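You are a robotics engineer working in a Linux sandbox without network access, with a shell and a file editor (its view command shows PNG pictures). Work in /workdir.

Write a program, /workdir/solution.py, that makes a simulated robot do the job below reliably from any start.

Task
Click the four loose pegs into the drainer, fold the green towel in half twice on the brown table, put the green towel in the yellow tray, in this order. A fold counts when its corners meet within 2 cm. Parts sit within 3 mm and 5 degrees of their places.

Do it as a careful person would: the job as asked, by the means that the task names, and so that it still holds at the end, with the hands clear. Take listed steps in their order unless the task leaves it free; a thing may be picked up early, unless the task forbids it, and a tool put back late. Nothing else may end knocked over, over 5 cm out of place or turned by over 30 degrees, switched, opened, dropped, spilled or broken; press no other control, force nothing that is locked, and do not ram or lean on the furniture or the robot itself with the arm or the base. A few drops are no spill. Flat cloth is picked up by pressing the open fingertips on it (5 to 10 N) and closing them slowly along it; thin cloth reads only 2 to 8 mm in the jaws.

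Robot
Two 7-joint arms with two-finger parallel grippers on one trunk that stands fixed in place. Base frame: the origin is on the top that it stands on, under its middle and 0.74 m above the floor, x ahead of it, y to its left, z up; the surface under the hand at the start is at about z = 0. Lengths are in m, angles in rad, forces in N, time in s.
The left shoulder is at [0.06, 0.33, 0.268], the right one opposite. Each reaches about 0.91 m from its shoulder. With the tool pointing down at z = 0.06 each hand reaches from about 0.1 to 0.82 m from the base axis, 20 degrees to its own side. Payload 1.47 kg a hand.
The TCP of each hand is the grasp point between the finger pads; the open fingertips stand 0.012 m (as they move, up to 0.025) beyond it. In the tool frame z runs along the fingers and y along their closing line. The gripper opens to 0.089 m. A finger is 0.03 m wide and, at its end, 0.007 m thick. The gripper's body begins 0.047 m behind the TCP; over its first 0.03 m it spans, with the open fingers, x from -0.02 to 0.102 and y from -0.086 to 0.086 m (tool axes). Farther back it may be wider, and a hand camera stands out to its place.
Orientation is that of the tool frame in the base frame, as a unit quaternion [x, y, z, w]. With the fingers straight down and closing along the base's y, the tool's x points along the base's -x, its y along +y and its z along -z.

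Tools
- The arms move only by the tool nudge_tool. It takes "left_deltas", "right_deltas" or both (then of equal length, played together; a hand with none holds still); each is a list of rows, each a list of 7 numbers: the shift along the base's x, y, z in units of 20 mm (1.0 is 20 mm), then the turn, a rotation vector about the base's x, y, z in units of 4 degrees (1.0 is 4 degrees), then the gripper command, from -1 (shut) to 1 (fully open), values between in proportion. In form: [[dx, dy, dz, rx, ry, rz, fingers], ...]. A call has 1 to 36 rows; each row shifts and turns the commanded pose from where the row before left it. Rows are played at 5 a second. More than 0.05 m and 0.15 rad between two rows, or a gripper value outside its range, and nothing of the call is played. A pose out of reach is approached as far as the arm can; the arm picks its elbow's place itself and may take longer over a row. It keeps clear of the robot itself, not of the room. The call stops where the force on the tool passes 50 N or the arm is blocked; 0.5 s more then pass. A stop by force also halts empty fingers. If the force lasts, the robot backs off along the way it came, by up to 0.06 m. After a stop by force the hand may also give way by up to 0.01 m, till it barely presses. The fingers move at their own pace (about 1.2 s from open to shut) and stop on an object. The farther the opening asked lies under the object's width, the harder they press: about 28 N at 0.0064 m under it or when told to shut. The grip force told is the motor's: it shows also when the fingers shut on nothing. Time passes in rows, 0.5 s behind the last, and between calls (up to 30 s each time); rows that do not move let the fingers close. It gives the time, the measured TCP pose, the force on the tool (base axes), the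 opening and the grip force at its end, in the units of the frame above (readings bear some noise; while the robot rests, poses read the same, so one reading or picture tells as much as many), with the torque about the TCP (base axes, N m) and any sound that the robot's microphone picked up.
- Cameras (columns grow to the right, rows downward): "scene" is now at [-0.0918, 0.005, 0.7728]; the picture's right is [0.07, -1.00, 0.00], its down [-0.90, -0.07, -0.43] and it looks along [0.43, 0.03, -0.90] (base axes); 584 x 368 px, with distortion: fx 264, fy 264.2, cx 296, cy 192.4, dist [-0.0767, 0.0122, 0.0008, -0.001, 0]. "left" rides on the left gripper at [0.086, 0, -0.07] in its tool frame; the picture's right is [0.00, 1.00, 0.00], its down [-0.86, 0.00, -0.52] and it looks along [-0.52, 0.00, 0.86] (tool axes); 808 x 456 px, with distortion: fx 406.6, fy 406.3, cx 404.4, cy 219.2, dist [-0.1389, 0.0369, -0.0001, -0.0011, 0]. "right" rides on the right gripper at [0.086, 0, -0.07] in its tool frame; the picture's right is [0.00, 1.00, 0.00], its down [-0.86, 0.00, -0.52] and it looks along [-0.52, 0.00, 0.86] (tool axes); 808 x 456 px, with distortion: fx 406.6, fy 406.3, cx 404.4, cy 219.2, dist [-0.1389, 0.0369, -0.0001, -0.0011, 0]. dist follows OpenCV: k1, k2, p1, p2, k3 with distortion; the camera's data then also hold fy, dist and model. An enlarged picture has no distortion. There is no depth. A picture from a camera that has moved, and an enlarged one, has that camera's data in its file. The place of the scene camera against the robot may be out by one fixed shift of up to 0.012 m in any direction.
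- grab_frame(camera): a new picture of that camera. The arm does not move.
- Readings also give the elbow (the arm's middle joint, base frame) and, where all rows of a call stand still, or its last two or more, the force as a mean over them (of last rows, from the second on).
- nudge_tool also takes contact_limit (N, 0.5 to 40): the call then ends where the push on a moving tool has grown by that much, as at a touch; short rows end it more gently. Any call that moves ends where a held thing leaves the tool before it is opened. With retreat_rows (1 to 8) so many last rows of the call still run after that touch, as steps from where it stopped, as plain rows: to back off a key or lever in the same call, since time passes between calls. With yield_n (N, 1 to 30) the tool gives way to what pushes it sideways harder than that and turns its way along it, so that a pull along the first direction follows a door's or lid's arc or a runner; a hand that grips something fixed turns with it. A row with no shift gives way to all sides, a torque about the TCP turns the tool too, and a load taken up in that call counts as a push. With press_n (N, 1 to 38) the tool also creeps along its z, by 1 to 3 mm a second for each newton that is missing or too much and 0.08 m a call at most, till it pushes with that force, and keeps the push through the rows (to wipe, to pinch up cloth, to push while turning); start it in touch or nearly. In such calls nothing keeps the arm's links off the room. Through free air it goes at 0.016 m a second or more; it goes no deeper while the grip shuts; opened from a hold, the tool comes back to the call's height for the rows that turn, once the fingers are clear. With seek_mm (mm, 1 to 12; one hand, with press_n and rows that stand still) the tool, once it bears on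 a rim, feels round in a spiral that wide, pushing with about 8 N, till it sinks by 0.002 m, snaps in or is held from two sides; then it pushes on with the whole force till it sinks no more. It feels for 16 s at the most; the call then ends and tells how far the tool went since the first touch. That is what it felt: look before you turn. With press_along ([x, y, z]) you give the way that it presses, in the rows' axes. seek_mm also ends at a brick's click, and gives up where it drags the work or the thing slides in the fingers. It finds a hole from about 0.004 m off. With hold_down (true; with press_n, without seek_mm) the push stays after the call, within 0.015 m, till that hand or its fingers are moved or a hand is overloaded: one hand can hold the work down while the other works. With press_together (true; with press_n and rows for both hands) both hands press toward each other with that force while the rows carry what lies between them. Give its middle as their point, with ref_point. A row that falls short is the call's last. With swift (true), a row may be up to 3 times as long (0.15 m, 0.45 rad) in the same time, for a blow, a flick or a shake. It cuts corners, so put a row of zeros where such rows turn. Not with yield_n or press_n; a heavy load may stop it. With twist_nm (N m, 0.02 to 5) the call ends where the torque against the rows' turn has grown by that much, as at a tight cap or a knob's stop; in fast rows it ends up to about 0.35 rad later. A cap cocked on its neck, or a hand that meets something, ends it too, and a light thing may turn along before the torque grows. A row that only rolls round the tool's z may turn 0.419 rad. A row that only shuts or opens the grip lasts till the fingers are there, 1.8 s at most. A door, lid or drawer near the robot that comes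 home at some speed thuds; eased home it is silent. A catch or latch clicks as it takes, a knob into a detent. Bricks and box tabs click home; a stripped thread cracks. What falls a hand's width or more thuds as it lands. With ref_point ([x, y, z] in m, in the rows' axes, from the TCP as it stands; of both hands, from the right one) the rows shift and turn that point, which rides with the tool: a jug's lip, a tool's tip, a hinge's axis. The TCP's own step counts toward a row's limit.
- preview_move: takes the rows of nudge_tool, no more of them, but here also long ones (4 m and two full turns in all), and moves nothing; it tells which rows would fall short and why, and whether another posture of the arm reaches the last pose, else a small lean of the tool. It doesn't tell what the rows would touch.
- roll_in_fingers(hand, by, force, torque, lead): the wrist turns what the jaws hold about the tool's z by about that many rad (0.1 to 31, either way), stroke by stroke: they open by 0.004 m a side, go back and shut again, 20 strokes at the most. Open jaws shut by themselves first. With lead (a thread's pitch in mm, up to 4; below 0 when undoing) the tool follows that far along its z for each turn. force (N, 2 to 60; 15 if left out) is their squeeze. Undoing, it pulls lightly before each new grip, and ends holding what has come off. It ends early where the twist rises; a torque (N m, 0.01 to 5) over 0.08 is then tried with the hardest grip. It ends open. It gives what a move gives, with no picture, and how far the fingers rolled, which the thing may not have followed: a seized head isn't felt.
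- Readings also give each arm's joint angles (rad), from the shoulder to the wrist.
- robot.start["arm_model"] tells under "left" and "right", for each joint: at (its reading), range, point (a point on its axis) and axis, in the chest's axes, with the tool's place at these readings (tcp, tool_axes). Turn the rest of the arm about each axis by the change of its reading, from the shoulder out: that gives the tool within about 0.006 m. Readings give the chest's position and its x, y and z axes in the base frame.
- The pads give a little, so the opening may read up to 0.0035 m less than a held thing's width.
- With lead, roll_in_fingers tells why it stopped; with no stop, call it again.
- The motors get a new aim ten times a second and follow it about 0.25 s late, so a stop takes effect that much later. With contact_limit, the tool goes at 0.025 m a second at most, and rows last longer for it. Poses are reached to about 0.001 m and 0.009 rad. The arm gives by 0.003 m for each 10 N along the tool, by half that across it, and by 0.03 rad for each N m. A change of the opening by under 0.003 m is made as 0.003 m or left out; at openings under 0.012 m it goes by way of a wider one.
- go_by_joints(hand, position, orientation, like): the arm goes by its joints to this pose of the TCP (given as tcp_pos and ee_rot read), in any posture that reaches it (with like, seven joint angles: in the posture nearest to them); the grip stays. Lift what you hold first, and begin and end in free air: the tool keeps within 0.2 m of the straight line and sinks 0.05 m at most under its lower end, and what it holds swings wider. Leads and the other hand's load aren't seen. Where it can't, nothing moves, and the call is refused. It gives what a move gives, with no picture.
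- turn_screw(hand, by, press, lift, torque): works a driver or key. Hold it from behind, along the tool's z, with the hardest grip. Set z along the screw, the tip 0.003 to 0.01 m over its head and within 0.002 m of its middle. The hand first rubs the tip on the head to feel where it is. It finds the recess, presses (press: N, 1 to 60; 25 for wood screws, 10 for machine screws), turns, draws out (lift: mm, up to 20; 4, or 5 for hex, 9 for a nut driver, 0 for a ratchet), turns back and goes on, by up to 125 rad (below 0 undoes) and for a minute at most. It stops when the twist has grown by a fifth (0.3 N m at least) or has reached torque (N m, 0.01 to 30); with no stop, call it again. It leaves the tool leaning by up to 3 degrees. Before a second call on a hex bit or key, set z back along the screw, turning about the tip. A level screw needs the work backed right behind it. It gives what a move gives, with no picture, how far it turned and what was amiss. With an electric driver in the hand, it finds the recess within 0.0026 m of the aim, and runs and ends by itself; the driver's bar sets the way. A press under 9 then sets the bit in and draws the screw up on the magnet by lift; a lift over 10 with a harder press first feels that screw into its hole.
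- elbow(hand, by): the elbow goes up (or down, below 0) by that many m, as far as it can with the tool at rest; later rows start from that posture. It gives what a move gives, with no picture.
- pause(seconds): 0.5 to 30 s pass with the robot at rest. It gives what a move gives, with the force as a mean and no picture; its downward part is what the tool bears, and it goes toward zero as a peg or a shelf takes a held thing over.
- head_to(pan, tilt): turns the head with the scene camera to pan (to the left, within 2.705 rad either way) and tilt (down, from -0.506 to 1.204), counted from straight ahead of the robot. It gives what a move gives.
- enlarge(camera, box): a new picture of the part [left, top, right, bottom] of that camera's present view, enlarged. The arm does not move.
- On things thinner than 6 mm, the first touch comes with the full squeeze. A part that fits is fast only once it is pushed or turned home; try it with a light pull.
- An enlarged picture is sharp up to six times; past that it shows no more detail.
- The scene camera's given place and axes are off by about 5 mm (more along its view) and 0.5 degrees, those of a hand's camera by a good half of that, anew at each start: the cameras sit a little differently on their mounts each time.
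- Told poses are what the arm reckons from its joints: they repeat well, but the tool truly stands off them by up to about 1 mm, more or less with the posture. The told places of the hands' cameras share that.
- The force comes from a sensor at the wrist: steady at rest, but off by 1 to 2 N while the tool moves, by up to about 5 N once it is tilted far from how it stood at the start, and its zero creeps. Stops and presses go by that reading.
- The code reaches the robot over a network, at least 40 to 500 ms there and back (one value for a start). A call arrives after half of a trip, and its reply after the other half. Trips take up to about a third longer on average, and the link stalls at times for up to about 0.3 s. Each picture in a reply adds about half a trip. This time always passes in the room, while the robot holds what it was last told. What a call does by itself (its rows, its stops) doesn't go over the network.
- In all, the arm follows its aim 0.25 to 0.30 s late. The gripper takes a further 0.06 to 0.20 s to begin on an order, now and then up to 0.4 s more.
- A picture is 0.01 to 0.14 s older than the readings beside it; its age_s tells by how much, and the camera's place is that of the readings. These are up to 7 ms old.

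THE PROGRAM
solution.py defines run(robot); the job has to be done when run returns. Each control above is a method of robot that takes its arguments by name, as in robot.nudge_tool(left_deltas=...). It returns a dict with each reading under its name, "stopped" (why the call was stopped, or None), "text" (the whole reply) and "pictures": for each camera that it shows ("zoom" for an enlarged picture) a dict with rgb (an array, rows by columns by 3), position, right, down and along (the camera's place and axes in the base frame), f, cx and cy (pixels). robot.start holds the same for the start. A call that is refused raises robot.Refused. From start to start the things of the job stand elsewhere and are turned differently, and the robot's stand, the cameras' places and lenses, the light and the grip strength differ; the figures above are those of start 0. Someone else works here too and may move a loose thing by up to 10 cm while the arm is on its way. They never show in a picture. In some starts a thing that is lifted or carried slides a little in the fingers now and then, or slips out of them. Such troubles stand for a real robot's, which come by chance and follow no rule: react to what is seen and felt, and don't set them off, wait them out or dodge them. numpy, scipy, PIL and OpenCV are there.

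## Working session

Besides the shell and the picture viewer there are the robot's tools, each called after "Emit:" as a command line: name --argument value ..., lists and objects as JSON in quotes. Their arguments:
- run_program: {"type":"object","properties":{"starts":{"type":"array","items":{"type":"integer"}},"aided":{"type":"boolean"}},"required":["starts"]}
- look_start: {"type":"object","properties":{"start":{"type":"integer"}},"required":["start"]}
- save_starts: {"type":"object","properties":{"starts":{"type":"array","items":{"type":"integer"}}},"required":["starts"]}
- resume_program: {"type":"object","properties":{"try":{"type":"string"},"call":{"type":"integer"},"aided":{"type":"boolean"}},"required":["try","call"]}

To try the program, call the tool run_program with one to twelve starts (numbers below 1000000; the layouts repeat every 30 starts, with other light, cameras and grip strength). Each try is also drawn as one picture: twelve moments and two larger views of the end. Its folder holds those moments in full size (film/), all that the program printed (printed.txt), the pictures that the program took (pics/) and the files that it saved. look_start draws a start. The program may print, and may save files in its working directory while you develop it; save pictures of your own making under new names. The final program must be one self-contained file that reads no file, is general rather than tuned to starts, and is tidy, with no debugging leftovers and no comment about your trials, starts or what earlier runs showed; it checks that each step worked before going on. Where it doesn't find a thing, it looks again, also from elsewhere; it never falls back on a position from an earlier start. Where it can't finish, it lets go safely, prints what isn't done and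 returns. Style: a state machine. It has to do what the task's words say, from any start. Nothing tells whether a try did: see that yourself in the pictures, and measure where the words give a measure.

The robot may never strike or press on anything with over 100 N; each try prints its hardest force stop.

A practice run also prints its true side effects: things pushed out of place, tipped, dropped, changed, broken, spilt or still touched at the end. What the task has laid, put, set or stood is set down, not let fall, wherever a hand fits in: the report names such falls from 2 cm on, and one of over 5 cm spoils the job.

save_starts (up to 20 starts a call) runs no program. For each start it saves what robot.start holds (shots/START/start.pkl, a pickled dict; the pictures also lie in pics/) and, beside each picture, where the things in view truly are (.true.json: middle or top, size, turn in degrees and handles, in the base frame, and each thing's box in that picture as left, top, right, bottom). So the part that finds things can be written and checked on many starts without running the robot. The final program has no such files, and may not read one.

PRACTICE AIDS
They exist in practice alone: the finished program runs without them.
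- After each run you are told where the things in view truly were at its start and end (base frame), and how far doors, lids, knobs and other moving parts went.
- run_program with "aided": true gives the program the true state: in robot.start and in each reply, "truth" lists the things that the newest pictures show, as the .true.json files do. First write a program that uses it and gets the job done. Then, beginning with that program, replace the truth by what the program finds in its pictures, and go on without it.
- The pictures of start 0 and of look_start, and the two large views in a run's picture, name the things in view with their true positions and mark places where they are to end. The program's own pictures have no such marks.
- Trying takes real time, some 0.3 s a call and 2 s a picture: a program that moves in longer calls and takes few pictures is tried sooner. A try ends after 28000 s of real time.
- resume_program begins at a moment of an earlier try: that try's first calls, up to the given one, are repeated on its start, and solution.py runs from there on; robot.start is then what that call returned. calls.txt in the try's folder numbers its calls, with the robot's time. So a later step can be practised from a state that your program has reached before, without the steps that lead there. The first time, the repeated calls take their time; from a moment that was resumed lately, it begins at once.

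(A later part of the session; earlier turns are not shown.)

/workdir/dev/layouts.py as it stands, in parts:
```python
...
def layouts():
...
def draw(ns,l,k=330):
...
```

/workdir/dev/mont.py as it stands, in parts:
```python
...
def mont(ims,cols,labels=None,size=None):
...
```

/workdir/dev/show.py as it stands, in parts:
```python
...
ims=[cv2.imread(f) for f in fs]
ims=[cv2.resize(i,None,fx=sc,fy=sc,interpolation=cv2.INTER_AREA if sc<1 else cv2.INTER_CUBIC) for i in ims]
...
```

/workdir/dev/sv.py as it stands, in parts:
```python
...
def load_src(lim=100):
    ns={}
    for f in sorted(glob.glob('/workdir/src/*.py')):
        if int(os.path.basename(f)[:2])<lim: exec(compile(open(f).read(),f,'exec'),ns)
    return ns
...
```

```bash
cd /workdir && cat src/30_things.py src/50_job.py src/55_pegs.py src/90_run.py
```

```text
# ---------------------------------------------------------------- finding the rigid things
TABLE_SIZE = np.array([0.69, 1.29])
TRAY_SIZE, TRAY_RIM, TRAY_FLOOR = np.array([0.26, 0.20]), 0.022, 0.004
PLATE_SIZE, PLATE_TOP = np.array([0.17, 0.115]), 0.012
SOCKETS = np.array([(x, y) for x in (-0.056, 0.0, 0.056) for y in (-0.0288, 0.0288)])
SOCKET_RIM, SOCKET_RADIUS = 0.0315, 0.0095
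BLOCK_SIZE, BLOCK_TOP = np.array([0.09, 0.09]), 0.02
SLOTS = np.array(list(itertools.product((-0.025, 0.025), repeat=2)))
PEG_LENGTH, PEG_STUB, COLLAR_RADIUS = 0.095, 0.014, 0.009
ROOM = ((-0.15, -0.95), (0.72, 0.95))


class Box(namedtuple("Box", "centre yaw size")):
    """A rectangle on the table."""

    def place(self, local):
        return self.centre + np.asarray(local) @ np.array([direction(self.yaw), across(direction(self.yaw))])

    def local(self, xy):
        return (np.asarray(xy)[..., :2] - self.centre) @ np.array([direction(self.yaw), across(direction(self.yaw))]).T

    def outside(self, xy):
        """How far points lie outside it; below zero inside."""
        over = np.abs(self.local(xy)) - self.size / 2
        return np.linalg.norm(np.maximum(over, 0), axis=-1) + np.minimum(over.max(-1), 0)


def placed(poses, points, tangents):
    """An outline given in a thing's own axes, at each of many poses (x, y, yaw)."""
    turns = Rotation.from_rotvec(poses[:, 2:] * UP).as_matrix().transpose(0, 2, 1)
    return points @ turns + at(poses[:, None, :2], 0.0), tangents @ turns


def box_outline(size, z, count):
    shares = np.linspace(-0.42, 0.42, count)
    ways = [(side * np.eye(2)[k], np.eye(2)[1 - k]) for k in (0, 1) for side in (-0.5, 0.5)]
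    return (np.array([at((out + share * way) * size, z) for out, way in ways for share in shares]),
            np.array([at(way, 0.0) for _, way in ways for _ in shares]))


def ring_outline(radius, z, count=12):
    spokes = direction(np.arange(count) * 2 * np.pi / count)
    return at(radius * spokes, z), at(across(spokes), 0.0)


def joined(outlines):
    return tuple(np.concatenate(part, -2) for part in zip(*outlines))


def outline_score(views, outline):
    return lambda poses: np.mean([view.edge_match(*placed(poses, *outline)).mean(-1) for view in views], 0)


def blueness(view):
    red, green, blue = view.colours
    return np.clip(((blue - (red + green) / 2) / (blue + red + 25) - 0.15) / 0.2, 0, 1)


def yellowness(view):
    red, green, blue = view.colours
    hue = (green - blue) / (np.abs(red - blue) + 5)
    return np.clip((hue - 0.6) / 0.1, 0, 1) * (hue < 1.15) * np.clip((green - blue - 45) / 30, 0, 1)


def evidence(views, measure, grid, z):
    return np.max([view.sample(measure(view), grid.level(z)) for view in views], 0)


def best_match(values, grid, pattern, yaws):
    """The pose (x, y, yaw) at which a pattern, a function of a thing's own x and y, best matches a map."""
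    reach = Grid((-0.2, -0.2), (0.2, 0.2), grid.step)
    found = []
    for yaw in yaws:
        kernel = pattern(Box(reach.xy.mean((0, 1)), yaw, None).local(reach.xy)).astype(np.float32)
        scores = cv2.filter2D(values, -1, kernel / kernel[kernel > 0].sum(), borderType=cv2.BORDER_CONSTANT)
        _, score, _, cell = cv2.minMaxLoc(scores)
        found.append((score, *grid.place(cell), yaw))
    return np.array(max(found)[1:]), max(found)[0]


def woodness(view):
    red, green, blue = view.colours
    return ((red > 1.15 * green) & (green > 1.05 * blue) & (red > 60)).astype(np.float32)


def find_table(views):
    """The table's outline: edges with wood on their inner side."""
    outline, within = box_outline(TABLE_SIZE, 0.0, 40), box_outline(TABLE_SIZE - 0.03, 0.0, 40)
    centre = np.zeros(3)
    for axis, low, high in ((1, -0.45, 0.45), (0, 0.0, 0.38), (1, -0.45, 0.45)):
        trials = np.tile(centre, (int((high - low) / 0.0015), 1))
        trials[:, axis] = np.linspace(low, high, len(trials))
        centre = trials[np.argmax(sum((view.edge_match(*placed(trials, *outline))
                                       * view.sample(woodness(view), placed(trials, *within)[0])).mean(-1)
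                                      for view in views))]
    return Box(centre[:2], 0.0, TABLE_SIZE)


def find_tray(views, table):
    grid = Grid(*ROOM, 0.005)
    yellow = evidence(views, yellowness, grid, 0.012) * (table.outside(grid.xy) < 0.02)

    def pattern(xy):
        outside = Box(np.zeros(2), 0.0, TRAY_SIZE).outside(xy)
        return (outside < 0) - 1.0 * ((outside > 0.005) & (outside < 0.03))

    pose, score = best_match(yellow, grid, pattern, np.radians(np.arange(0, 180, 4)))
    if score < 0.4:
        return None
    pose, _ = climb(outline_score(views, box_outline(TRAY_SIZE, TRAY_RIM, 12)), pose, (0.002, 0.002, 0.02), 2, 3)
    return Box(pose[:2], pose[2], TRAY_SIZE)


def socket_outline(middle=(0.0, 0.0)):
    points, tangents = joined([ring_outline(SOCKET_RADIUS, SOCKET_RIM), ring_outline(0.0052, SOCKET_RIM - 0.0015, 8),
                               ring_outline(SOCKET_RADIUS, PLATE_TOP, 8)])
    return points + at(middle, 0.0), tangents


def find_drainer(views, table):
    grid = Grid(*ROOM, 0.0025)
    blue = evidence(views, blueness, grid, 0.022) * (table.outside(grid.xy) < 0)

    def pattern(xy):
        nearest = np.linalg.norm(xy[..., None, :] - SOCKETS, axis=-1).min(-1)
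        return (nearest < 0.008) - 0.3 * ((nearest > 0.022) & (nearest < 0.03))

    pose, score = best_match(blue, grid, pattern, np.radians(np.arange(0, 180, 5)))
    if score < 0.3:
        return None
    return max((fit_drainer(views, Box(pose[:2] + step * direction(pose[2]), pose[2], PLATE_SIZE))
                for step in np.unique(SOCKETS[:, 0])), key=lambda found: found[1])[0]


def fit_drainer(views, near):
    """The drainer where it lies within a few mm of near, and how well it shows."""
    outline = joined([box_outline(PLATE_SIZE, PLATE_TOP, 16)] + [socket_outline(middle) for middle in SOCKETS])
    pose, score = climb(outline_score(views, outline), (*near.centre, near.yaw), (0.0015, 0.0015, 0.02), 3, 3)
    return Box(pose[:2], pose[2], PLATE_SIZE), score


def fit_socket(view, near):
    """The middle of an empty socket that lies within a few mm of near, and how well it shows."""
    score = outline_score([view], socket_outline())
    return climb(lambda xy: score(at(xy, 0.0)), near, (0.0006, 0.0006), 3, 8)


def peg_match(view, feet, axes=UP):
    """How well the view shows pegs with their collars' undersides at feet and their shafts along axes."""
    feet, axes = (part[..., None, :] for part in np.broadcast_arrays(feet, axes))
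    side = unit(np.cross(axes, view.position - feet))
    front = np.cross(side, axes)

    def arc(height, radius, half, count):
        angles = np.radians(np.linspace(-half, half, count))[:, None]
        return (feet + height * axes + radius * (np.cos(angles) * front + np.sin(angles) * side),
                np.cos(angles) * side - np.sin(angles) * front)

    heights = np.linspace(0.018, 0.088, 7)[:, None]
    shaft = [(feet + heights * axes + sign * (0.0066 - 0.009 * heights) * side, axes + 0 * heights) for sign in (-1, 1)]
    parts = shaft + [arc(PEG_LENGTH - 0.001, -0.0056, 105, 8), arc(0.004, COLLAR_RADIUS, 100, 6),
                     arc(0.0, COLLAR_RADIUS, 60, 4)]
    return view.edge_match(*joined(parts)).mean(-1)


def fit_peg(views, near, z, reach=0.004):
    """The place of an upright peg with its collar at height z, within reach of near, and how well it shows."""
    return climb(lambda xy: np.mean([peg_match(view, at(xy, z)) for view in views], 0), near,
                 (0.0008, 0.0008), 3, int(reach / 0.0008))


def find_block(view, table, drainer):
    """The peg block, the pegs in it (the clearest first) and how well it shows; bright peg tops lead to it."""
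    grid = Grid(*ROOM, 0.0015)
    top = view.sample(np.log(view.colours[2] + 20), grid.level(BLOCK_TOP + PEG_LENGTH), np.nan)
    spots = np.nan_to_num(cv2.GaussianBlur(top, (0, 0), 2) - cv2.GaussianBlur(top, (0, 0), 4.5))
    spots *= (table.outside(grid.xy) < 0) & (drainer.outside(grid.xy) > 0.01)
    leads = sorted((fit_peg([view], xy, BLOCK_TOP, 0.003) for xy in grid.place(peaks(spots, 5, 60))),
                   key=lambda lead: -lead[1])[:8]
    if not leads:
        return None, [], 0.0
    rim = outline_score([view], box_outline(BLOCK_SIZE, BLOCK_TOP, 10))
    hole, hole_run = ring_outline(0.0058, 0.0)

    def slots(poses):
        places = placed(poses, at(SLOTS, BLOCK_TOP), at(SLOTS, 0.0))[0]
        return peg_match(view, places), view.edge_match(places[..., None, :] + hole, hole_run).mean(-1)

    def score(poses):
        return 0.4 * rim(poses) + 0.6 * np.maximum(*slots(poses)).mean(-1)

    yaws = np.radians(np.arange(0, 360, 2.0))
    trials = np.concatenate([at(xy - np.linalg.norm(SLOTS[0]) * direction(yaws + np.pi / 4), yaws) for xy, _ in leads])
    pose, quality = climb(score, trials[score(trials).argmax()], (0.001, 0.001, 0.02), 3)
    block = Box(pose[:2], pose[2], BLOCK_SIZE)
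    filled, empty = (part[0] for part in slots(pose[None]))
    return block, [block.place(SLOTS[k]) for k in np.argsort(-filled) if filled[k] > max(empty[k], 0.15)], quality


def socket_freeness(views, middle):
    """From 0 to 1: how much of a socket's blue rim, which a peg's collar would cover, the best view shows."""
    rim = ring_outline(0.0055, SOCKET_RIM)[0] + at(middle, 0.0)
    return max(view.sample(blueness(view), rim).mean() for view in views)
# ---------------------------------------------------------------- the job: looking round
def lookout(hand, x=0.42, y=0.28):
    return Pose(np.array([x, y * SIDE[hand], 0.38]), 0.0, np.radians(12))


class Worker:
    """What all states share: the arms, what has been found, and looking round."""

    def __init__(self, robot):
        self.arms = Arms(robot)
        self.table = self.tray = self.drainer = self.block = None
        self.calibrated = set()

    def begin(self):
        for hand in sorted(HANDS, key=lambda hand: -abs(self.arms.place(hand)[1])):
            self.arms.take_posture(hand, lookout(hand))
        self.arms.call("head_to", pan=0.0, tilt=1.12)
        return self.survey

    def calibrated_look(self, hand):
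        """A picture with the fingers open, which also tells how the camera sits if that isn't known yet."""
        arms = self.arms
        picture = arms.picture(hand)
        mount = None if hand in self.calibrated else find_mount(View(picture))
        if mount is not None:
            arms.mount[hand] = mount
            self.calibrated.add(hand)
        return hand_view(picture, arms.place(hand), arms.mount[hand])

    def look_round(self, x=0.42, y=0.28):
        """Pictures of the whole table from both hands, with open and with shut fingers, and from the head."""
        arms = self.arms
        for hand in HANDS:
            if distance(arms.place(hand), lookout(hand, x, y).p) > 0.01 or arms.opening(hand) < 0.085:
                arms.swing_to(hand, lookout(hand, x, y), opening=MAX_OPENING)
        arms.grip({hand: MAX_OPENING for hand in HANDS})
        views = [self.calibrated_look(hand) for hand in HANDS]
        arms.grip({hand: 0.012 for hand in HANDS})
        return views + [arms.look(camera) for camera in (*HANDS, "scene")]

    def note_drainer(self, drainer):
        """Keeps the drainer's pose, its sockets numbered as before."""
        if self.drainer is not None and abs(wrap(drainer.yaw - self.drainer.yaw)) > np.pi / 2:
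            drainer = drainer._replace(yaw=drainer.yaw + np.pi)
        self.drainer = drainer

    def survey_things(self):
        """Finds the table and what stands on it, looking again from elsewhere if something is missed."""
        for spot in ((0.42, 0.28), (0.36, 0.17), (0.40, 0.38)):
            views = self.look_round(*spot)
            self.table = self.table or find_table(views)
            tray, drainer = find_tray(views, self.table), find_drainer(views[:-1], self.table)
            if tray and drainer:
                self.tray = tray
                self.note_drainer(drainer)
                return views
        raise Setback("the tray or the drainer was not found")
# ---------------------------------------------------------------- the job: the pegs
PEG_GRIP = 0.092            # TCP above the collar's underside: the top is held, the hand clears other pegs
CARRY_Z, PEG_OPENING = 0.26, 0.03
PEG_LEANS, PEG_TURNS = np.radians([-15, -7, 0]), np.radians([0, 25, -25, 50, -50, 75, -75, 100, -100])


class PegWorker(Worker):
    """The states that take the pegs from the block and click them into the drainer."""

    def __init__(self, robot):
        super().__init__(robot)
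        self.free_sockets = None
        self.hand, self.lean, self.turn = None, PEG_LEANS[0], 0.0

    def over(self, xy, z, outward=0.0):
        """The peg hand above a place; with no turn its camera is on the far side from the arm's base."""
        az = radial(self.hand, xy) + self.turn
        return Pose(at(xy + outward * direction(az), z), az, self.lean)

    def choose_attitude(self, way, leans=None, turns=PEG_TURNS):
        """Sets the first lean and turn with which the hand can go the way."""
        for self.turn, self.lean in itertools.product(turns, [self.lean] if leans is None else leans):
            poses = way()
            if self.arms.reachable({self.hand: swing(self.hand, self.arms.pose(self.hand), poses[0]) + poses[1:]}):
                return poses
        raise Setback("the hand cannot get there")

    def view_from_above(self, xy, z, outward, leans=None, **options):
        self.arms.swing_to(self.hand, *self.choose_attitude(lambda: [self.over(xy, z, outward)], leans), **options)

    def survey(self):
        views = self.survey_things()
        block, pegs, quality = max((find_block(view, self.table, self.drainer) for view in views),
                                   key=lambda found: found[2])
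        if quality < 0.25 or not pegs:
            raise Setback("no peg was found")
        self.block = block
        self.hand = min(HANDS, key=lambda hand: max(distance(BASE[hand], box.centre) for box in (block, self.drainer)))
        return self.fetch_peg if self.free_sockets is not None else self.count_sockets

    def count_sockets(self):
        views = []
        for outward in (0.10, 0.05):
            self.view_from_above(self.drainer.centre, CARRY_Z, outward, PEG_LEANS, opening=MAX_OPENING)
            views.append(self.calibrated_look(self.hand))
        self.follow_drainer(views)
        freeness = [socket_freeness(views, middle) for middle in self.drainer.place(SOCKETS)]
        note("freeness", np.round(freeness, 2))
        self.free_sockets = [k for k, value in enumerate(freeness) if value > 0.5]
        return self.fetch_peg

    def follow_drainer(self, views):
        """Finds the drainer afresh in close pictures; it may have been moved."""
        drainer, score = fit_drainer(views, self.drainer)
        note("drainer", score, drainer.centre - self.drainer.centre)
        if score < 0.2:
            drainer = find_drainer(views, self.table) or find_drainer([self.arms.look("scene")], self.table)
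        if drainer is None:
            raise Setback("the drainer was not found")
        self.note_drainer(drainer)

    def fetch_peg(self):
        arms, hand = self.arms, self.hand
        if not self.free_sockets:
            return self.pegs_done
        self.view_from_above(self.block.centre, 0.21, 0.04, PEG_LEANS, opening=MAX_OPENING)
        block, pegs, quality = find_block(arms.look(hand), self.table, self.drainer)
        note("block", quality, len(pegs))
        if quality < 0.25 or not pegs:
            raise Setback("the block is no longer where it was")
        self.block, peg = block, pegs[0]
        nearest = min(distance(socket, BASE[hand]) for socket in self.drainer.place(SOCKETS[self.free_sockets]))
        arms.asked[hand] = PEG_OPENING
        self.choose_attitude(lambda: [self.over(peg, z) for z in (0.165, BLOCK_TOP + PEG_GRIP - 0.012, CARRY_Z)],
                             PEG_LEANS[:1] if nearest < 0.19 else PEG_LEANS)
        arms.go(hand, self.over(peg, 0.165), step=0.02)
        peg, score = fit_peg([arms.look(hand)], peg, BLOCK_TOP)
        note("peg", peg, score, np.degrees(self.lean))
        if score < 0.25:
            return self.again(self.fetch_peg, "the peg is no longer where it was")
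        if arms.go(hand, self.over(peg, 0.15), self.over(peg, BLOCK_TOP + PEG_GRIP), contact_limit=6):
            raise Setback("the fingers met something above the peg")
        arms.grip({hand: 0.0})
        if not self.holds_peg():
            raise Setback("the fingers missed the peg")
        arms.go(hand, self.over(peg, 0.14), step=0.012)
        arms.go(hand, self.over(peg, CARRY_Z), step=0.03)
        return self.seat_peg

    def holds_peg(self):
        return 0.008 < self.arms.opening(self.hand) < 0.016

    def seat_peg(self):
        arms, hand = self.arms, self.hand
        self.view_from_above(self.drainer.centre, CARRY_Z, 0.07, step=0.035)
        self.follow_drainer([arms.look(hand)])
        socket = self.drainer.place(SOCKETS[self.free_sockets[0]])
        others = np.delete(self.drainer.place(SOCKETS), self.free_sockets, 0) - socket
        sights = direction(radial(hand, socket) + PEG_TURNS)
        hidden = np.any((sights @ others.T > 0) & (sights @ others.T < 0.085) & (np.abs(across(sights) @ others.T) < 0.02), 1)
        way = self.choose_attitude(lambda: [self.over(socket, z) for z in (CARRY_Z, 0.165, 0.112)],
                                   turns=PEG_TURNS[~hidden])
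        arms.go(hand, *way[:2], step=0.03)
        if not self.holds_peg():
            raise Setback("the peg slipped out")
        view = arms.look(hand)
        socket, score = fit_socket(view, socket)
        tcp = arms.place(hand)
        (hang,), _ = climb(lambda hangs: peg_match(view, tcp - hangs * UP), (PEG_GRIP + 0.01,), (0.001,), 3, 15)
        seated = SOCKET_RIM + hang
        note("socket", socket, score, "held", hang, np.degrees(self.turn))
        if score < 0.25:
            arms.go(hand, self.over(tcp[:2], CARRY_Z))
            return self.again(self.seat_peg, "the socket is no longer where it was")
        arms.go(hand, self.over(socket, 0.16), self.over(socket, seated), contact_limit=4)
        arms.heard = ""
        arms.press(hand, 8, 5)
        note("first", arms.place(hand) - at(socket, seated), arms.heard)
        if arms.place(hand)[2] > seated + 0.01:
            arms.press(hand, 10, 4, seek_mm=6)
            socket = arms.place(hand)[:2]
            note("seek", arms.place(hand) - at(socket, seated), arms.heard, arms.reading["text"][:200])
        shifted = np.zeros(2)
        for force in (17, 24, 30):
            if "snap" in arms.heard:
                break
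            drift = socket - arms.place(hand)[:2]
            arms.press(hand, force, 7, drift)
            shifted += drift
            note("press", force, arms.place(hand) - at(socket, seated), arms.heard)
        clicked = "snap" in arms.heard
        arms.press(hand, 1.5, 5, -shifted)
        note("relief", arms.place(hand) - at(socket, seated), arms.force(hand))
        if not clicked:
            raise Setback("the peg did not click")
        self.free_sockets.pop(0)
        arms.grip({hand: PEG_OPENING})
        arms.go(hand, arms.shifted(hand, 0.09 * UP), step=0.03)
        return self.fetch_peg
# ---------------------------------------------------------------- the state machine
class Job(PegWorker):
    setbacks = 0

    def again(self, state, why):
        note("AGAIN", why)
        self.setbacks += 1
        return state if self.setbacks < 4 else None

    def pegs_done(self):
        print("pegs done")
        return None

    def work(self, state):
        while state:
            note("state", state.__name__)
            try:
                state = state()
            except Setback as setback:
                print("setback:", setback)
                note("SETBACK", setback)
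                self.setbacks += 1
                if self.arms.opening(self.hand or "left") > 0.005 and self.arms.asked[self.hand or "left"] == 0 or self.setbacks > 1:
                    return
                self.arms.go(self.hand, self.arms.pose(self.hand)._replace(p=at(self.arms.place(self.hand), CARRY_Z)))
                state = self.survey


def run(robot):
    job = Job(robot)
    job.work(job.begin)
```

```bash
cd /workdir && cat dev/rec.py dev/sv.py dev/vw.py dev/build.py dev/layouts.py; cat dev/t_pegs.py | head -30; cat shots/0/pics/000_scene.true.json | head -c 3500
```

```text
# development recorder: note() log + every view pickled
import pickle as _pk, os as _os
_log=open('log.txt','w'); _n=[0,0.0,0]
def _fmt(x):
    if isinstance(x,(float,np.floating)): return f'{x:.4g}'
    if isinstance(x,np.ndarray): return np.array2string(x,precision=4,suppress_small=True,separator=',',max_line_width=999).replace(' ','').replace('\n','')
    if isinstance(x,(tuple,list)): return '('+' '.join(_fmt(y) for y in x)+')'
    if isinstance(x,dict): return '{'+' '.join(f'{k}:{_fmt(y)}' for k,y in x.items())+'}'
    return str(x)
def note(*a): print(f'c{_n[2]} t{_n[1]:.0f} v{_n[0]}',*map(_fmt,a),file=_log,flush=True)
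_call=Arms.call
def _rec_call(self,control,**kw):
    _n[2]+=1
    r=_call(self,control,**kw); _n[1]=r.get('t',_n[1])
    if r.get('heard') and control!='x': note('heard',r['heard'])
    if r.get('stopped') and 'as much as' not in r['stopped']: note('stopped',r['stopped'])
    if control in('grab_frame','enlarge'):
        _n[0]+=1; cam=kw['camera']; pic=dict(list(r['pictures'].values())[0]); pic['rgb']=cv2.imencode('.jpg',np.ascontiguousarray(pic['rgb']),[cv2.IMWRITE_JPEG_QUALITY,97,cv2.IMWRITE_JPEG_SAMPLING_FACTOR,cv2.IMWRITE_JPEG_SAMPLING_FACTOR_444])[1]
        with open('views.pkl','ab') as f: _pk.dump(dict(n=_n[0],call=_n[2],cam=cam,zoom=control=='enlarge',pic=pic,mount=self.mount.get(cam),tcp={h:self.place(h) for h in HANDS},pose={h:tuple(self.pose(h)) for h in HANDS},w={h:self.opening(h) for h in HANDS},truth=r.get('truth')),f)
    return r
Arms.call=_rec_call
import pickle,glob,json,sys,os
sys.path.insert(0,'/workdir/dev')
def load_src(lim=100):
    ns={}
    for f in sorted(glob.glob('/workdir/src/*.py')):
        if int(os.path.basename(f)[:2])<lim: exec(compile(open(f).read(),f,'exec'),ns)
    return ns
def surveys(pat='014'):
    out={}
    for d in glob.glob(f'/workdir/runs/{pat}_start*'):
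        if os.path.exists(d+'/survey.pkl'): out[int(d.split('start')[-1])]=pickle.load(open(d+'/survey.pkl','rb'))
    return dict(sorted(out.items()))
def views(ns,sv):
    import numpy as np
    V={}
    for h in ns['HANDS']:
        m=ns['find_mount'](ns['View'](sv[h+'_open']))
        if m is None: print('no mount',h); m=np.zeros(6)
        for k in ('_open','_shut'): V[h+k]=ns['hand_view'](sv[h+k],np.array(sv['reading'][h+'_tcp_pos']),m)
    V['scene']=ns['View'](sv['scene']); return V
def truth(s,extra=()):
    out=[]
    for f in glob.glob(f'/workdir/shots/{s}/pics/*.true.json'):
        d=json.load(open(f)); out+=d if isinstance(d,list) else d.get('things',[])
    out+=list(extra); u={}
    for t in out: u[t['name']+str(t.get('centre'))]=t
    return list(u.values())
def get(T,name,key='centre'): return [t for t in T if t['name']==name and key in t]
def rundir(pat):
    return sorted(glob.glob('/workdir/runs/'+pat+('' if 'start' in pat else '*')))[-1]
def recs(pat):
    import cv2
    out={}
    with open(rundir(pat)+'/views.pkl','rb') as f:
        while True:
            try: r=pickle.load(f)
            except EOFError: break
            r['pic']['rgb']=cv2.imdecode(r['pic']['rgb'],1); out[r['n']]=r
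    return out
def view_of(ns,r):
    return ns['hand_view'](r['pic'],r['tcp'][r['cam']],r['mount']) if r['cam']!='scene' and not r['zoom'] else ns['View'](r['pic'])
# vw.py cols width run:n,n,n run:n ...  -> view/a.png
from sv import *; from mont import *
ims=[];lab=[]; w=int(sys.argv[2])
for a in sys.argv[3:]:
    run,ns_=a.split(':'); R=recs(run); idx=[]
    for n in ns_.split(','): idx+=list(range(int(n.split('-')[0]),int(n.split('-')[-1])+1))
    for n in idx:
        if n in R:
            im=R[n]['pic']['rgb'][:,:,::-1].copy(); ims.append(cv2.resize(im,(w,int(w*im.shape[0]/im.shape[1])),interpolation=cv2.INTER_AREA)); lab.append(f"{run.split('start')[-1]}:{n} {R[n]['cam']}")
cv2.imwrite('/workdir/view/a.png',mont(ims,int(sys.argv[1]),lab))
import glob,sys,os
# build.py [extra files...] : concatenates src/*.py (+ extras) into solution.py ; --only N keeps files with prefix < N
args=sys.argv[1:]; lim=100; out='/workdir/solution.py'
if args and args[0]=='--only': lim=int(args[1]); args=args[2:]
if args and args[0]=='--out': out=args[1]; args=args[2:]
fs=[f for f in sorted(glob.glob('/workdir/src/*.py')) if int(os.path.basename(f)[:2])<lim]+args
open(out,'w').write('\n\n'.join(open(f).read().rstrip('\n')+'\n' for f in fs))
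from sv import *
import numpy as np
def layouts():
    L={}
    for s in range(30):
        T=truth(s)
        try: T=truth(s,pickle.load(open(f'/workdir/runs/014_start{s}/survey.pkl','rb'))['truth'])
        except Exception: pass
        tb=get(T,'brown table','top'); tr=get(T,'yellow tray') or get(T,'yellow tray','top'); bl=get(T,'peg block'); pg=get(T,'drainer peg'); tw=get(T,'green towel')
        L[s]=dict(table=tb[0]['top'][:2] if tb else None,tray=((tr[0].get('centre') or tr[0]['top'])[:2],tr[0]['yaw']) if tr else None,block=(bl[0]['centre'][:2],bl[0]['yaw']) if bl else (np.mean([p['centre'][:2] for p in pg],0).tolist(),pg[0]['yaw']) if pg else None,towel=tw[0]['corners'] if tw else None)
    return L
if __name__=='__main__':
    for s,l in layouts().items():
        if any(v is None for v in l.values()): print(s,[k for k,v in l.items() if v is None])
def boxes(ns,l):
    Box=ns['Box']; flip=l['table'][0]>.25
    tb=Box(np.array(l['table']),0.,ns['TABLE_SIZE']); tr=Box(np.array(l['tray'][0]),np.radians(l['tray'][1]+90),ns['TRAY_SIZE'])
    dr=Box(np.array([.225 if l['table'][0]>.14 else .175,l['table'][1]+(.285 if flip else -.285)]),0.,ns['PLATE_SIZE']); bl=Box(np.array(l['block'][0]),np.radians(l['block'][1]),ns['BLOCK_SIZE'])
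    return tb,tr,dr,bl
def draw(ns,l,k=330):
    import cv2
    im=np.full((int(.8*k),int(1.45*k),3),255,np.uint8); px=lambda p:(int((.725-p[1])*k),int((.7-p[0])*k))
    for b,c in zip(boxes(ns,l),((170,200,230),(0,210,230),(120,60,30),(60,140,220))):
        cv2.fillPoly(im,[np.array([px(p) for p in b.place(b.size/2*np.array([(1,1),(1,-1),(-1,-1),(-1,1)]))])],c)
    for h in ns['HANDS']:
        cv2.circle(im,px(ns['BASE'][h]),int(.063*k),(90,90,90),-1); cv2.circle(im,px(ns['BASE'][h]),int(.21*k),(150,150,150),1); cv2.circle(im,px(ns['BASE'][h]),int(.68*k),(0,0,255),1)
    cv2.rectangle(im,px((.075,.04)),px((-.075,-.04)),(60,60,60),-1)
    cv2.polylines(im,[np.array([px(p) for p in l['towel']])],True,(0,160,0),2)
    return im,px
import pickle
def run(robot):
    A=Arms(robot); out=[]; T={}
    log=open('log.txt','w')
    def P(*a): print(*a,file=log,flush=True)
    def note(r):
        for x in r.get('truth',[]):
            if 'centre' in x: T[x['name']+str(x['centre'])]=x
    def look(h,tag):
        p0=A.place(h); r=A.call('grab_frame',camera=h); note(r); A.call('pause',seconds=.5); v=hand_view(r['pictures'][h],A.place(h),A.mount[h])
        P(tag,'settle',np.round(1000*(A.place(h)-p0),1),'bias',np.round(1000*hand_view(r['pictures'][h],A.place(h),np.zeros(6)).shift,1))
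        out.append((tag,h,r['pictures'][h],A.place(h),A.mount[h],r.get('truth'),A.pose(h)._asdict())); return v
    note(robot.start)
    for h in sorted(HANDS,key=lambda h:-abs(A.place(h)[1])):
        p=np.array([0.42,0.28*SIDE[h],0.38]); A.take_posture(h,Pose(p,0.0,np.radians(12)))
    for h in HANDS:
        m=find_mount(look(h,'survey'))
        if m is not None: A.mount[h]=m
    pegs=[np.array(t['centre'][:2]) for t in T.values() if t['name']=='drainer peg']
    h='left' if pegs[0][1]>0 else 'right'
    d=[t for t in T.values() if t['name']=='glassware drainer'][0]; c=np.array(d['centre'][:2]); flip=-1 if d['yaw']<0 else 1
    socks=[c+[a*flip,b] for a in (0,.055) for b in (-.03,.03)]
    tilt=np.radians(-15) if min(distance(p,BASE[h]) for p in pegs+socks)<.2 else 0.
    P(h,pegs,socks,tilt)
    try:
      for k,(p,s) in enumerate(zip(pegs,socks)):
        W=lambda q,z:Pose(at(q,z),radial(h,q),tilt)
        A.go(h,W(p,.26),opening=.089); look(h,'high')
        A.go(h,W(p,.165),opening=.03); look(h,'hover')
        t=A.go(h,W(p,.112),step=.02); A.grip({h:0.}); P('grip',A.opening(h),A.force(h),A.place(h)-at(p,.112))
{"time_s": 0.0, "things": [{"name": "drainer peg", "centre": [0.432, -0.254, 0.061], "size": [0.018, 0.018, 0.109], "yaw": 55.0, "tilt": 0, "foot_top_z": [0.006, 0.115], "box": [382, 136, 395, 156]}, {"name": "drainer peg", "centre": [0.391, -0.226, 0.061], "size": [0.018, 0.018, 0.109], "yaw": 55.0, "tilt": 0, "foot_top_z": [0.006, 0.115], "box": [374, 146, 386, 166]}, {"name": "drainer peg", "centre": [0.461, -0.213, 0.061], "size": [0.018, 0.018, 0.109], "yaw": 55.0, "tilt": 0, "foot_top_z": [0.006, 0.115], "box": [370, 127, 381, 149]}, {"name": "drainer peg", "centre": [0.42, -0.185, 0.061], "size": [0.018, 0.018, 0.109], "yaw": 55.0, "tilt": 0, "foot_top_z":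 [0.006, 0.115], "box": [361, 137, 373, 158]}, {"name": "green towel", "centre": [0.278, -0.026, 0.02], "corners": [[0.379, -0.001, 0.015], [0.343, 0.051, 0.001], [0.146, -0.044, 0.001], [0.165, -0.091, 0.006]], "top_z": 0.06, "own_corners": [[0.373, -0.005, 0.001], [0.283, 0.02, 0.001], [0.146, -0.044, 0.001], [0.229, -0.017, 0.025]], "lies_open": 0.19, "box": [293, 163, 335, 233]}, {"name": "brown table", "top": [0.165, 0.03, 0.0], "size": [1.29, 0.69], "yaw": -90.0}, {"name": "yellow tray", "top": [0.305, 0.338, 0.004], "size": [0.192, 0.252], "yaw": -108.0}, {"name": "peg block", "centre": [0.426, -0.22, 0.01], "size": [0.09, 0.09, 0.02], "yaw": 55.0, "tilt": 0, "foot_top_z": [0.0, 0.02], "box": [355, 143, 392, 174]}, {"name": "glassware drainer", "centre": [0.225, -0.255, 0.064], "size": [0.115, 0.17, 0.127], "yaw": 90.0, "tilt": 0, "foot_top_z": [0.0, 0.127], "box": [368, 186, 416, 240]}, {"name": "yellow tray", "centre": [0.305, 0.338, 0.011], "size": [0.2, 0.26, 0.022], "yaw": 72.0, "tilt": 0, "foot_top_z": [0.0, 0.022], "box": [159, 137, 249, 221]}]}
```

```bash
cd /workdir/dev && cat > t_lay.py <<'EOF'
from layouts import *; from mont import *
ns=load_src(); L=layouts(); ims=[];lab=[]
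for s,l in L.items():
    try: ims.append(draw(ns,l,220)[0]); lab.append(str(s))
    except Exception as e: print(s,e)
cv2.imwrite('/workdir/view/a.png',mont(ims,5,lab))
EOF
python t_lay.py; cat mont.py; cat show.py
```

```text
import cv2,numpy as np
def mont(ims,cols,labels=None,size=None):
    if size: ims=[cv2.resize(i,size,interpolation=cv2.INTER_AREA if size[0]<i.shape[1] else cv2.INTER_CUBIC) for i in ims]
    h=max(i.shape[0] for i in ims); w=max(i.shape[1] for i in ims)
    rows=(len(ims)+cols-1)//cols
    out=np.zeros((rows*h,cols*w,3),np.uint8)
    for k,i in enumerate(ims):
        if i.ndim==2: i=cv2.cvtColor(i,cv2.COLOR_GRAY2BGR)
        y,x=(k//cols)*h,(k%cols)*w
        out[y:y+i.shape[0],x:x+i.shape[1]]=i
        if labels: cv2.putText(out,str(labels[k]),(x+4,y+16),0,0.55,(0,255,255),1,cv2.LINE_AA)
    return out
import sys,glob,os
from mont import *
# usage: show.py rundir|last cols scale names...
d=sys.argv[1]
if d=='last': d=sorted(glob.glob('/workdir/runs/*'))[-1]
elif not d.startswith('/'): d=sorted(glob.glob('/workdir/runs/'+d+'*'))[-1]
cols=int(sys.argv[2]); sc=float(sys.argv[3]); fs=[]
for n in sys.argv[4:]:
    fs+=sorted(glob.glob(d+'/pics/'+n+'*.png')) or sorted(glob.glob(d+'/'+n+'*.png')) or sorted(glob.glob(d+'/'+n+'*.jpg'))
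ims=[cv2.imread(f) for f in fs]
ims=[cv2.resize(i,None,fx=sc,fy=sc,interpolation=cv2.INTER_AREA if sc<1 else cv2.INTER_CUBIC) for i in ims]
cv2.imwrite('/workdir/view/a.png',mont(ims,cols,[os.path.basename(f)[:-4] for f in fs])); print(len(fs))
```

View /workdir/view/a.png

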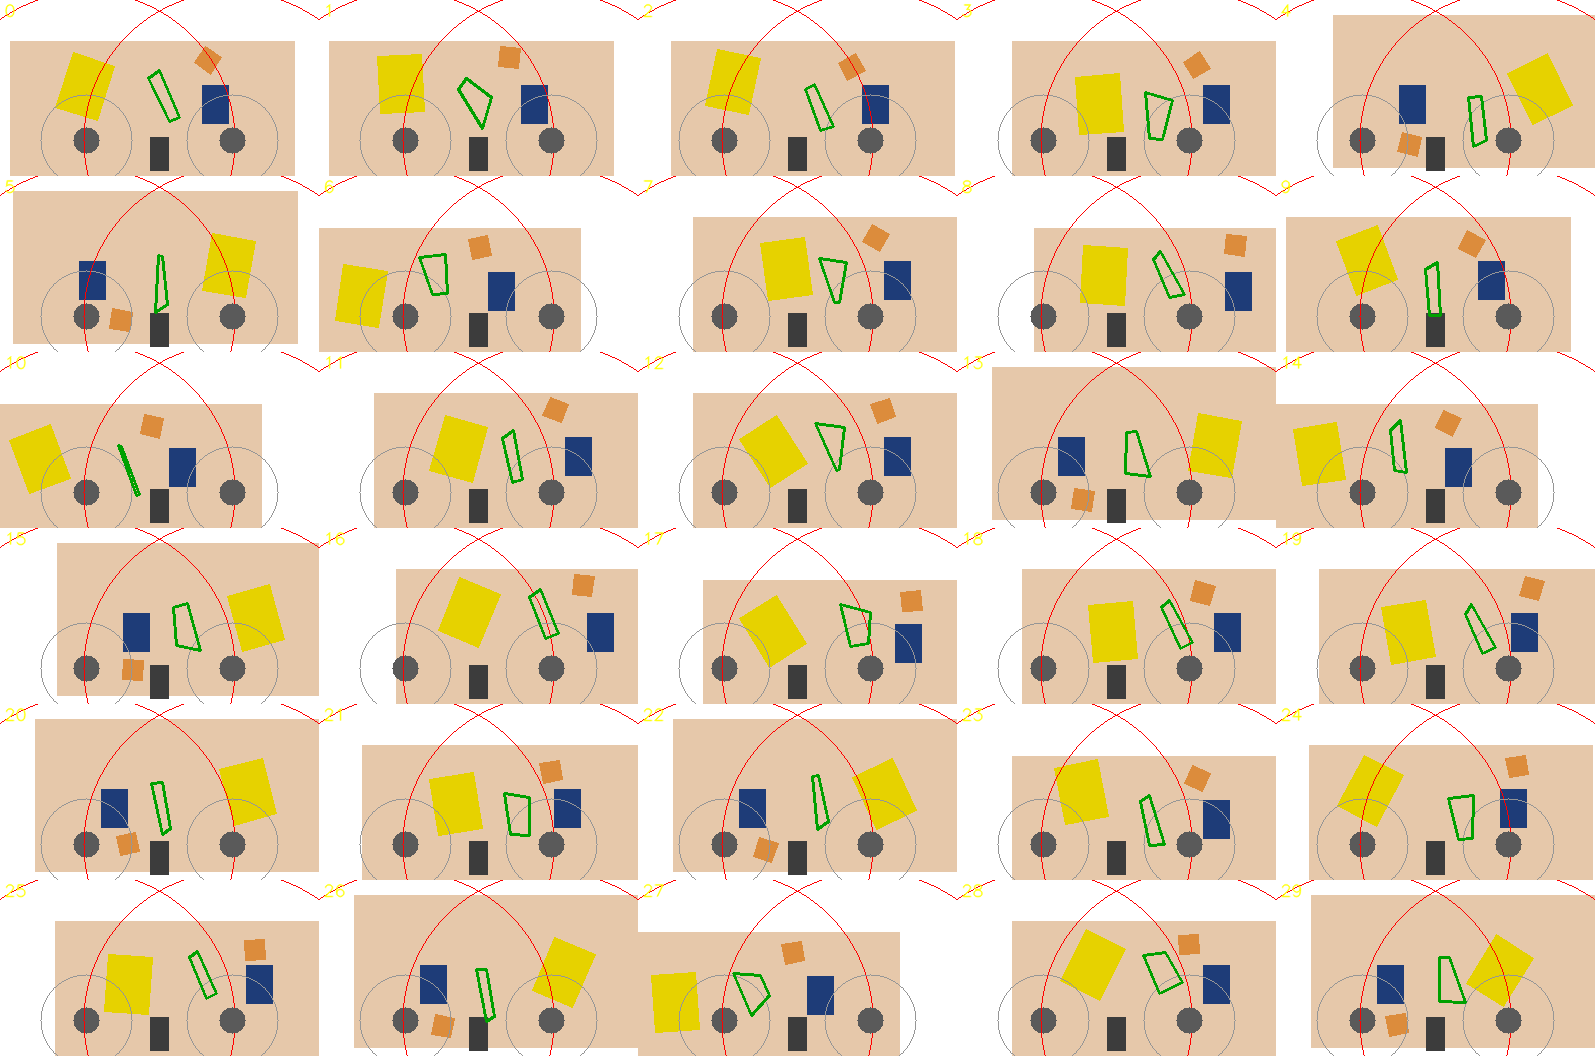

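```bash
cd /workdir && ls runs/009_start0 runs/009_start0/pics runs/011_start0/pics runs/006_start0/pics | head -120; tail -12 runs/009_start0/calls.txt | cut -c1-200
```

```text
runs/006_start0/pics:
050_zoom.json
050_zoom.png
053_scene.json
053_scene.png
054_zoom.json
054_zoom.png
056_left.json
056_left.png
065_scene.json
065_scene.png
066_zoom.json
066_zoom.png
069_scene.json
069_scene.png
070_zoom.json
070_zoom.png
073_left.json
073_left.png
074_scene.json
074_scene.png

runs/009_start0:
calls.txt
film
film.png
pics
printed.txt
solution.py

runs/009_start0/pics:
079_scene.json
079_scene.png
080_scene.json
080_scene.png
090_scene.json
090_scene.png
091_zoom.json
091_zoom.png
095_scene.json
095_scene.png
096_zoom.json
096_zoom.png
100_scene.json
100_scene.png
101_zoom.json
101_zoom.png

runs/011_start0/pics:
104_zoom.json
104_zoom.png
113_left.json
113_left.png
122_left.json
122_left.png
132_left.json
132_left.png
141_left.json
141_left.png
150_left.json
150_left.png
159_left.json
159_left.png
67 111.4 s nudge_tool
68 111.6 s grab_frame
69 111.9 s enlarge
70 113.8 s nudge_tool
71 117.7 s nudge_tool
72 117.9 s grab_frame
73 118.2 s enlarge
74 119.8 s nudge_tool
75 121.0 s nudge_tool
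76 123.7 s nudge_tool
77 124.0 s grab_frame
78 124.3 s enlarge
```

```bash
cd /workdir && python - <<'EOF'
import sys; sys.path.insert(0,'dev')
from mont import *
fs=['runs/006_start0/pics/050_zoom.png','runs/006_start0/pics/054_zoom.png','runs/006_start0/pics/056_left.png','runs/006_start0/pics/066_zoom.png','runs/006_start0/pics/070_zoom.png','runs/009_start0/pics/091_zoom.png','runs/009_start0/pics/096_zoom.png','runs/009_start0/pics/101_zoom.png','runs/011_start0/pics/113_left.png']
ims=[cv2.imread(f) for f in fs]; ims=[cv2.resize(i,None,fx=min(520/i.shape[1],360/i.shape[0]),fy=min(520/i.shape[1],360/i.shape[0]),interpolation=cv2.INTER_AREA) for i in ims]
cv2.imwrite('view/a.png',mont(ims,3,[f[5:8]+f[-14:-4] for f in fs]))
EOF
cat runs/009_start0/solution.py | tail -50 | cut -c1-220
```

```text
import sys; sys.path.insert(0,'/workdir/dev')
from lib0 import *
def run(robot):
    b=Bot(robot); b.g['right']=-1
    c=b.corners()
    p=c[1]+np.array([-0.012,0.0,0])
    b.pinch('left',p,down(87))
    b.both([0.36,0.05,0.25],[0.28,-0.1,0.25],down(87),down(0))
    b.both([0.33,0.12,0.40],[0.33,-0.06,0.40],down(45),down(0))
    b.both([0.33,0.17,0.40],[0.33,-0.11,0.40],contact_limit=2,n=6)
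    c=b.corners()
    b.zoom('scene',[190,0,410,200])
    pl,pr=b.pose('left')[0],b.pose('right')[0]
    pl[1]-=0.004
    b.both([0.47,pl[1],0.34],[0.47,pr[1],0.34])
    b.both([0.16,pl[1],0.035],[0.16,pr[1],0.035],step=0.03)
    c=b.corners()
    b.zoom('scene',[190,100,420,260])
    b.g['left']=b.g['right']=gw(0.03)
    b.both(None,None,n=1)
    b.both([0.16,pl[1]+0.02,0.1],[0.16,pr[1]-0.0,0.1])
    b.both([0.3,0.3,0.3],[0.3,-0.3,0.3])
    c=b.corners()
    b.zoom('scene',[200,110,380,260])
```

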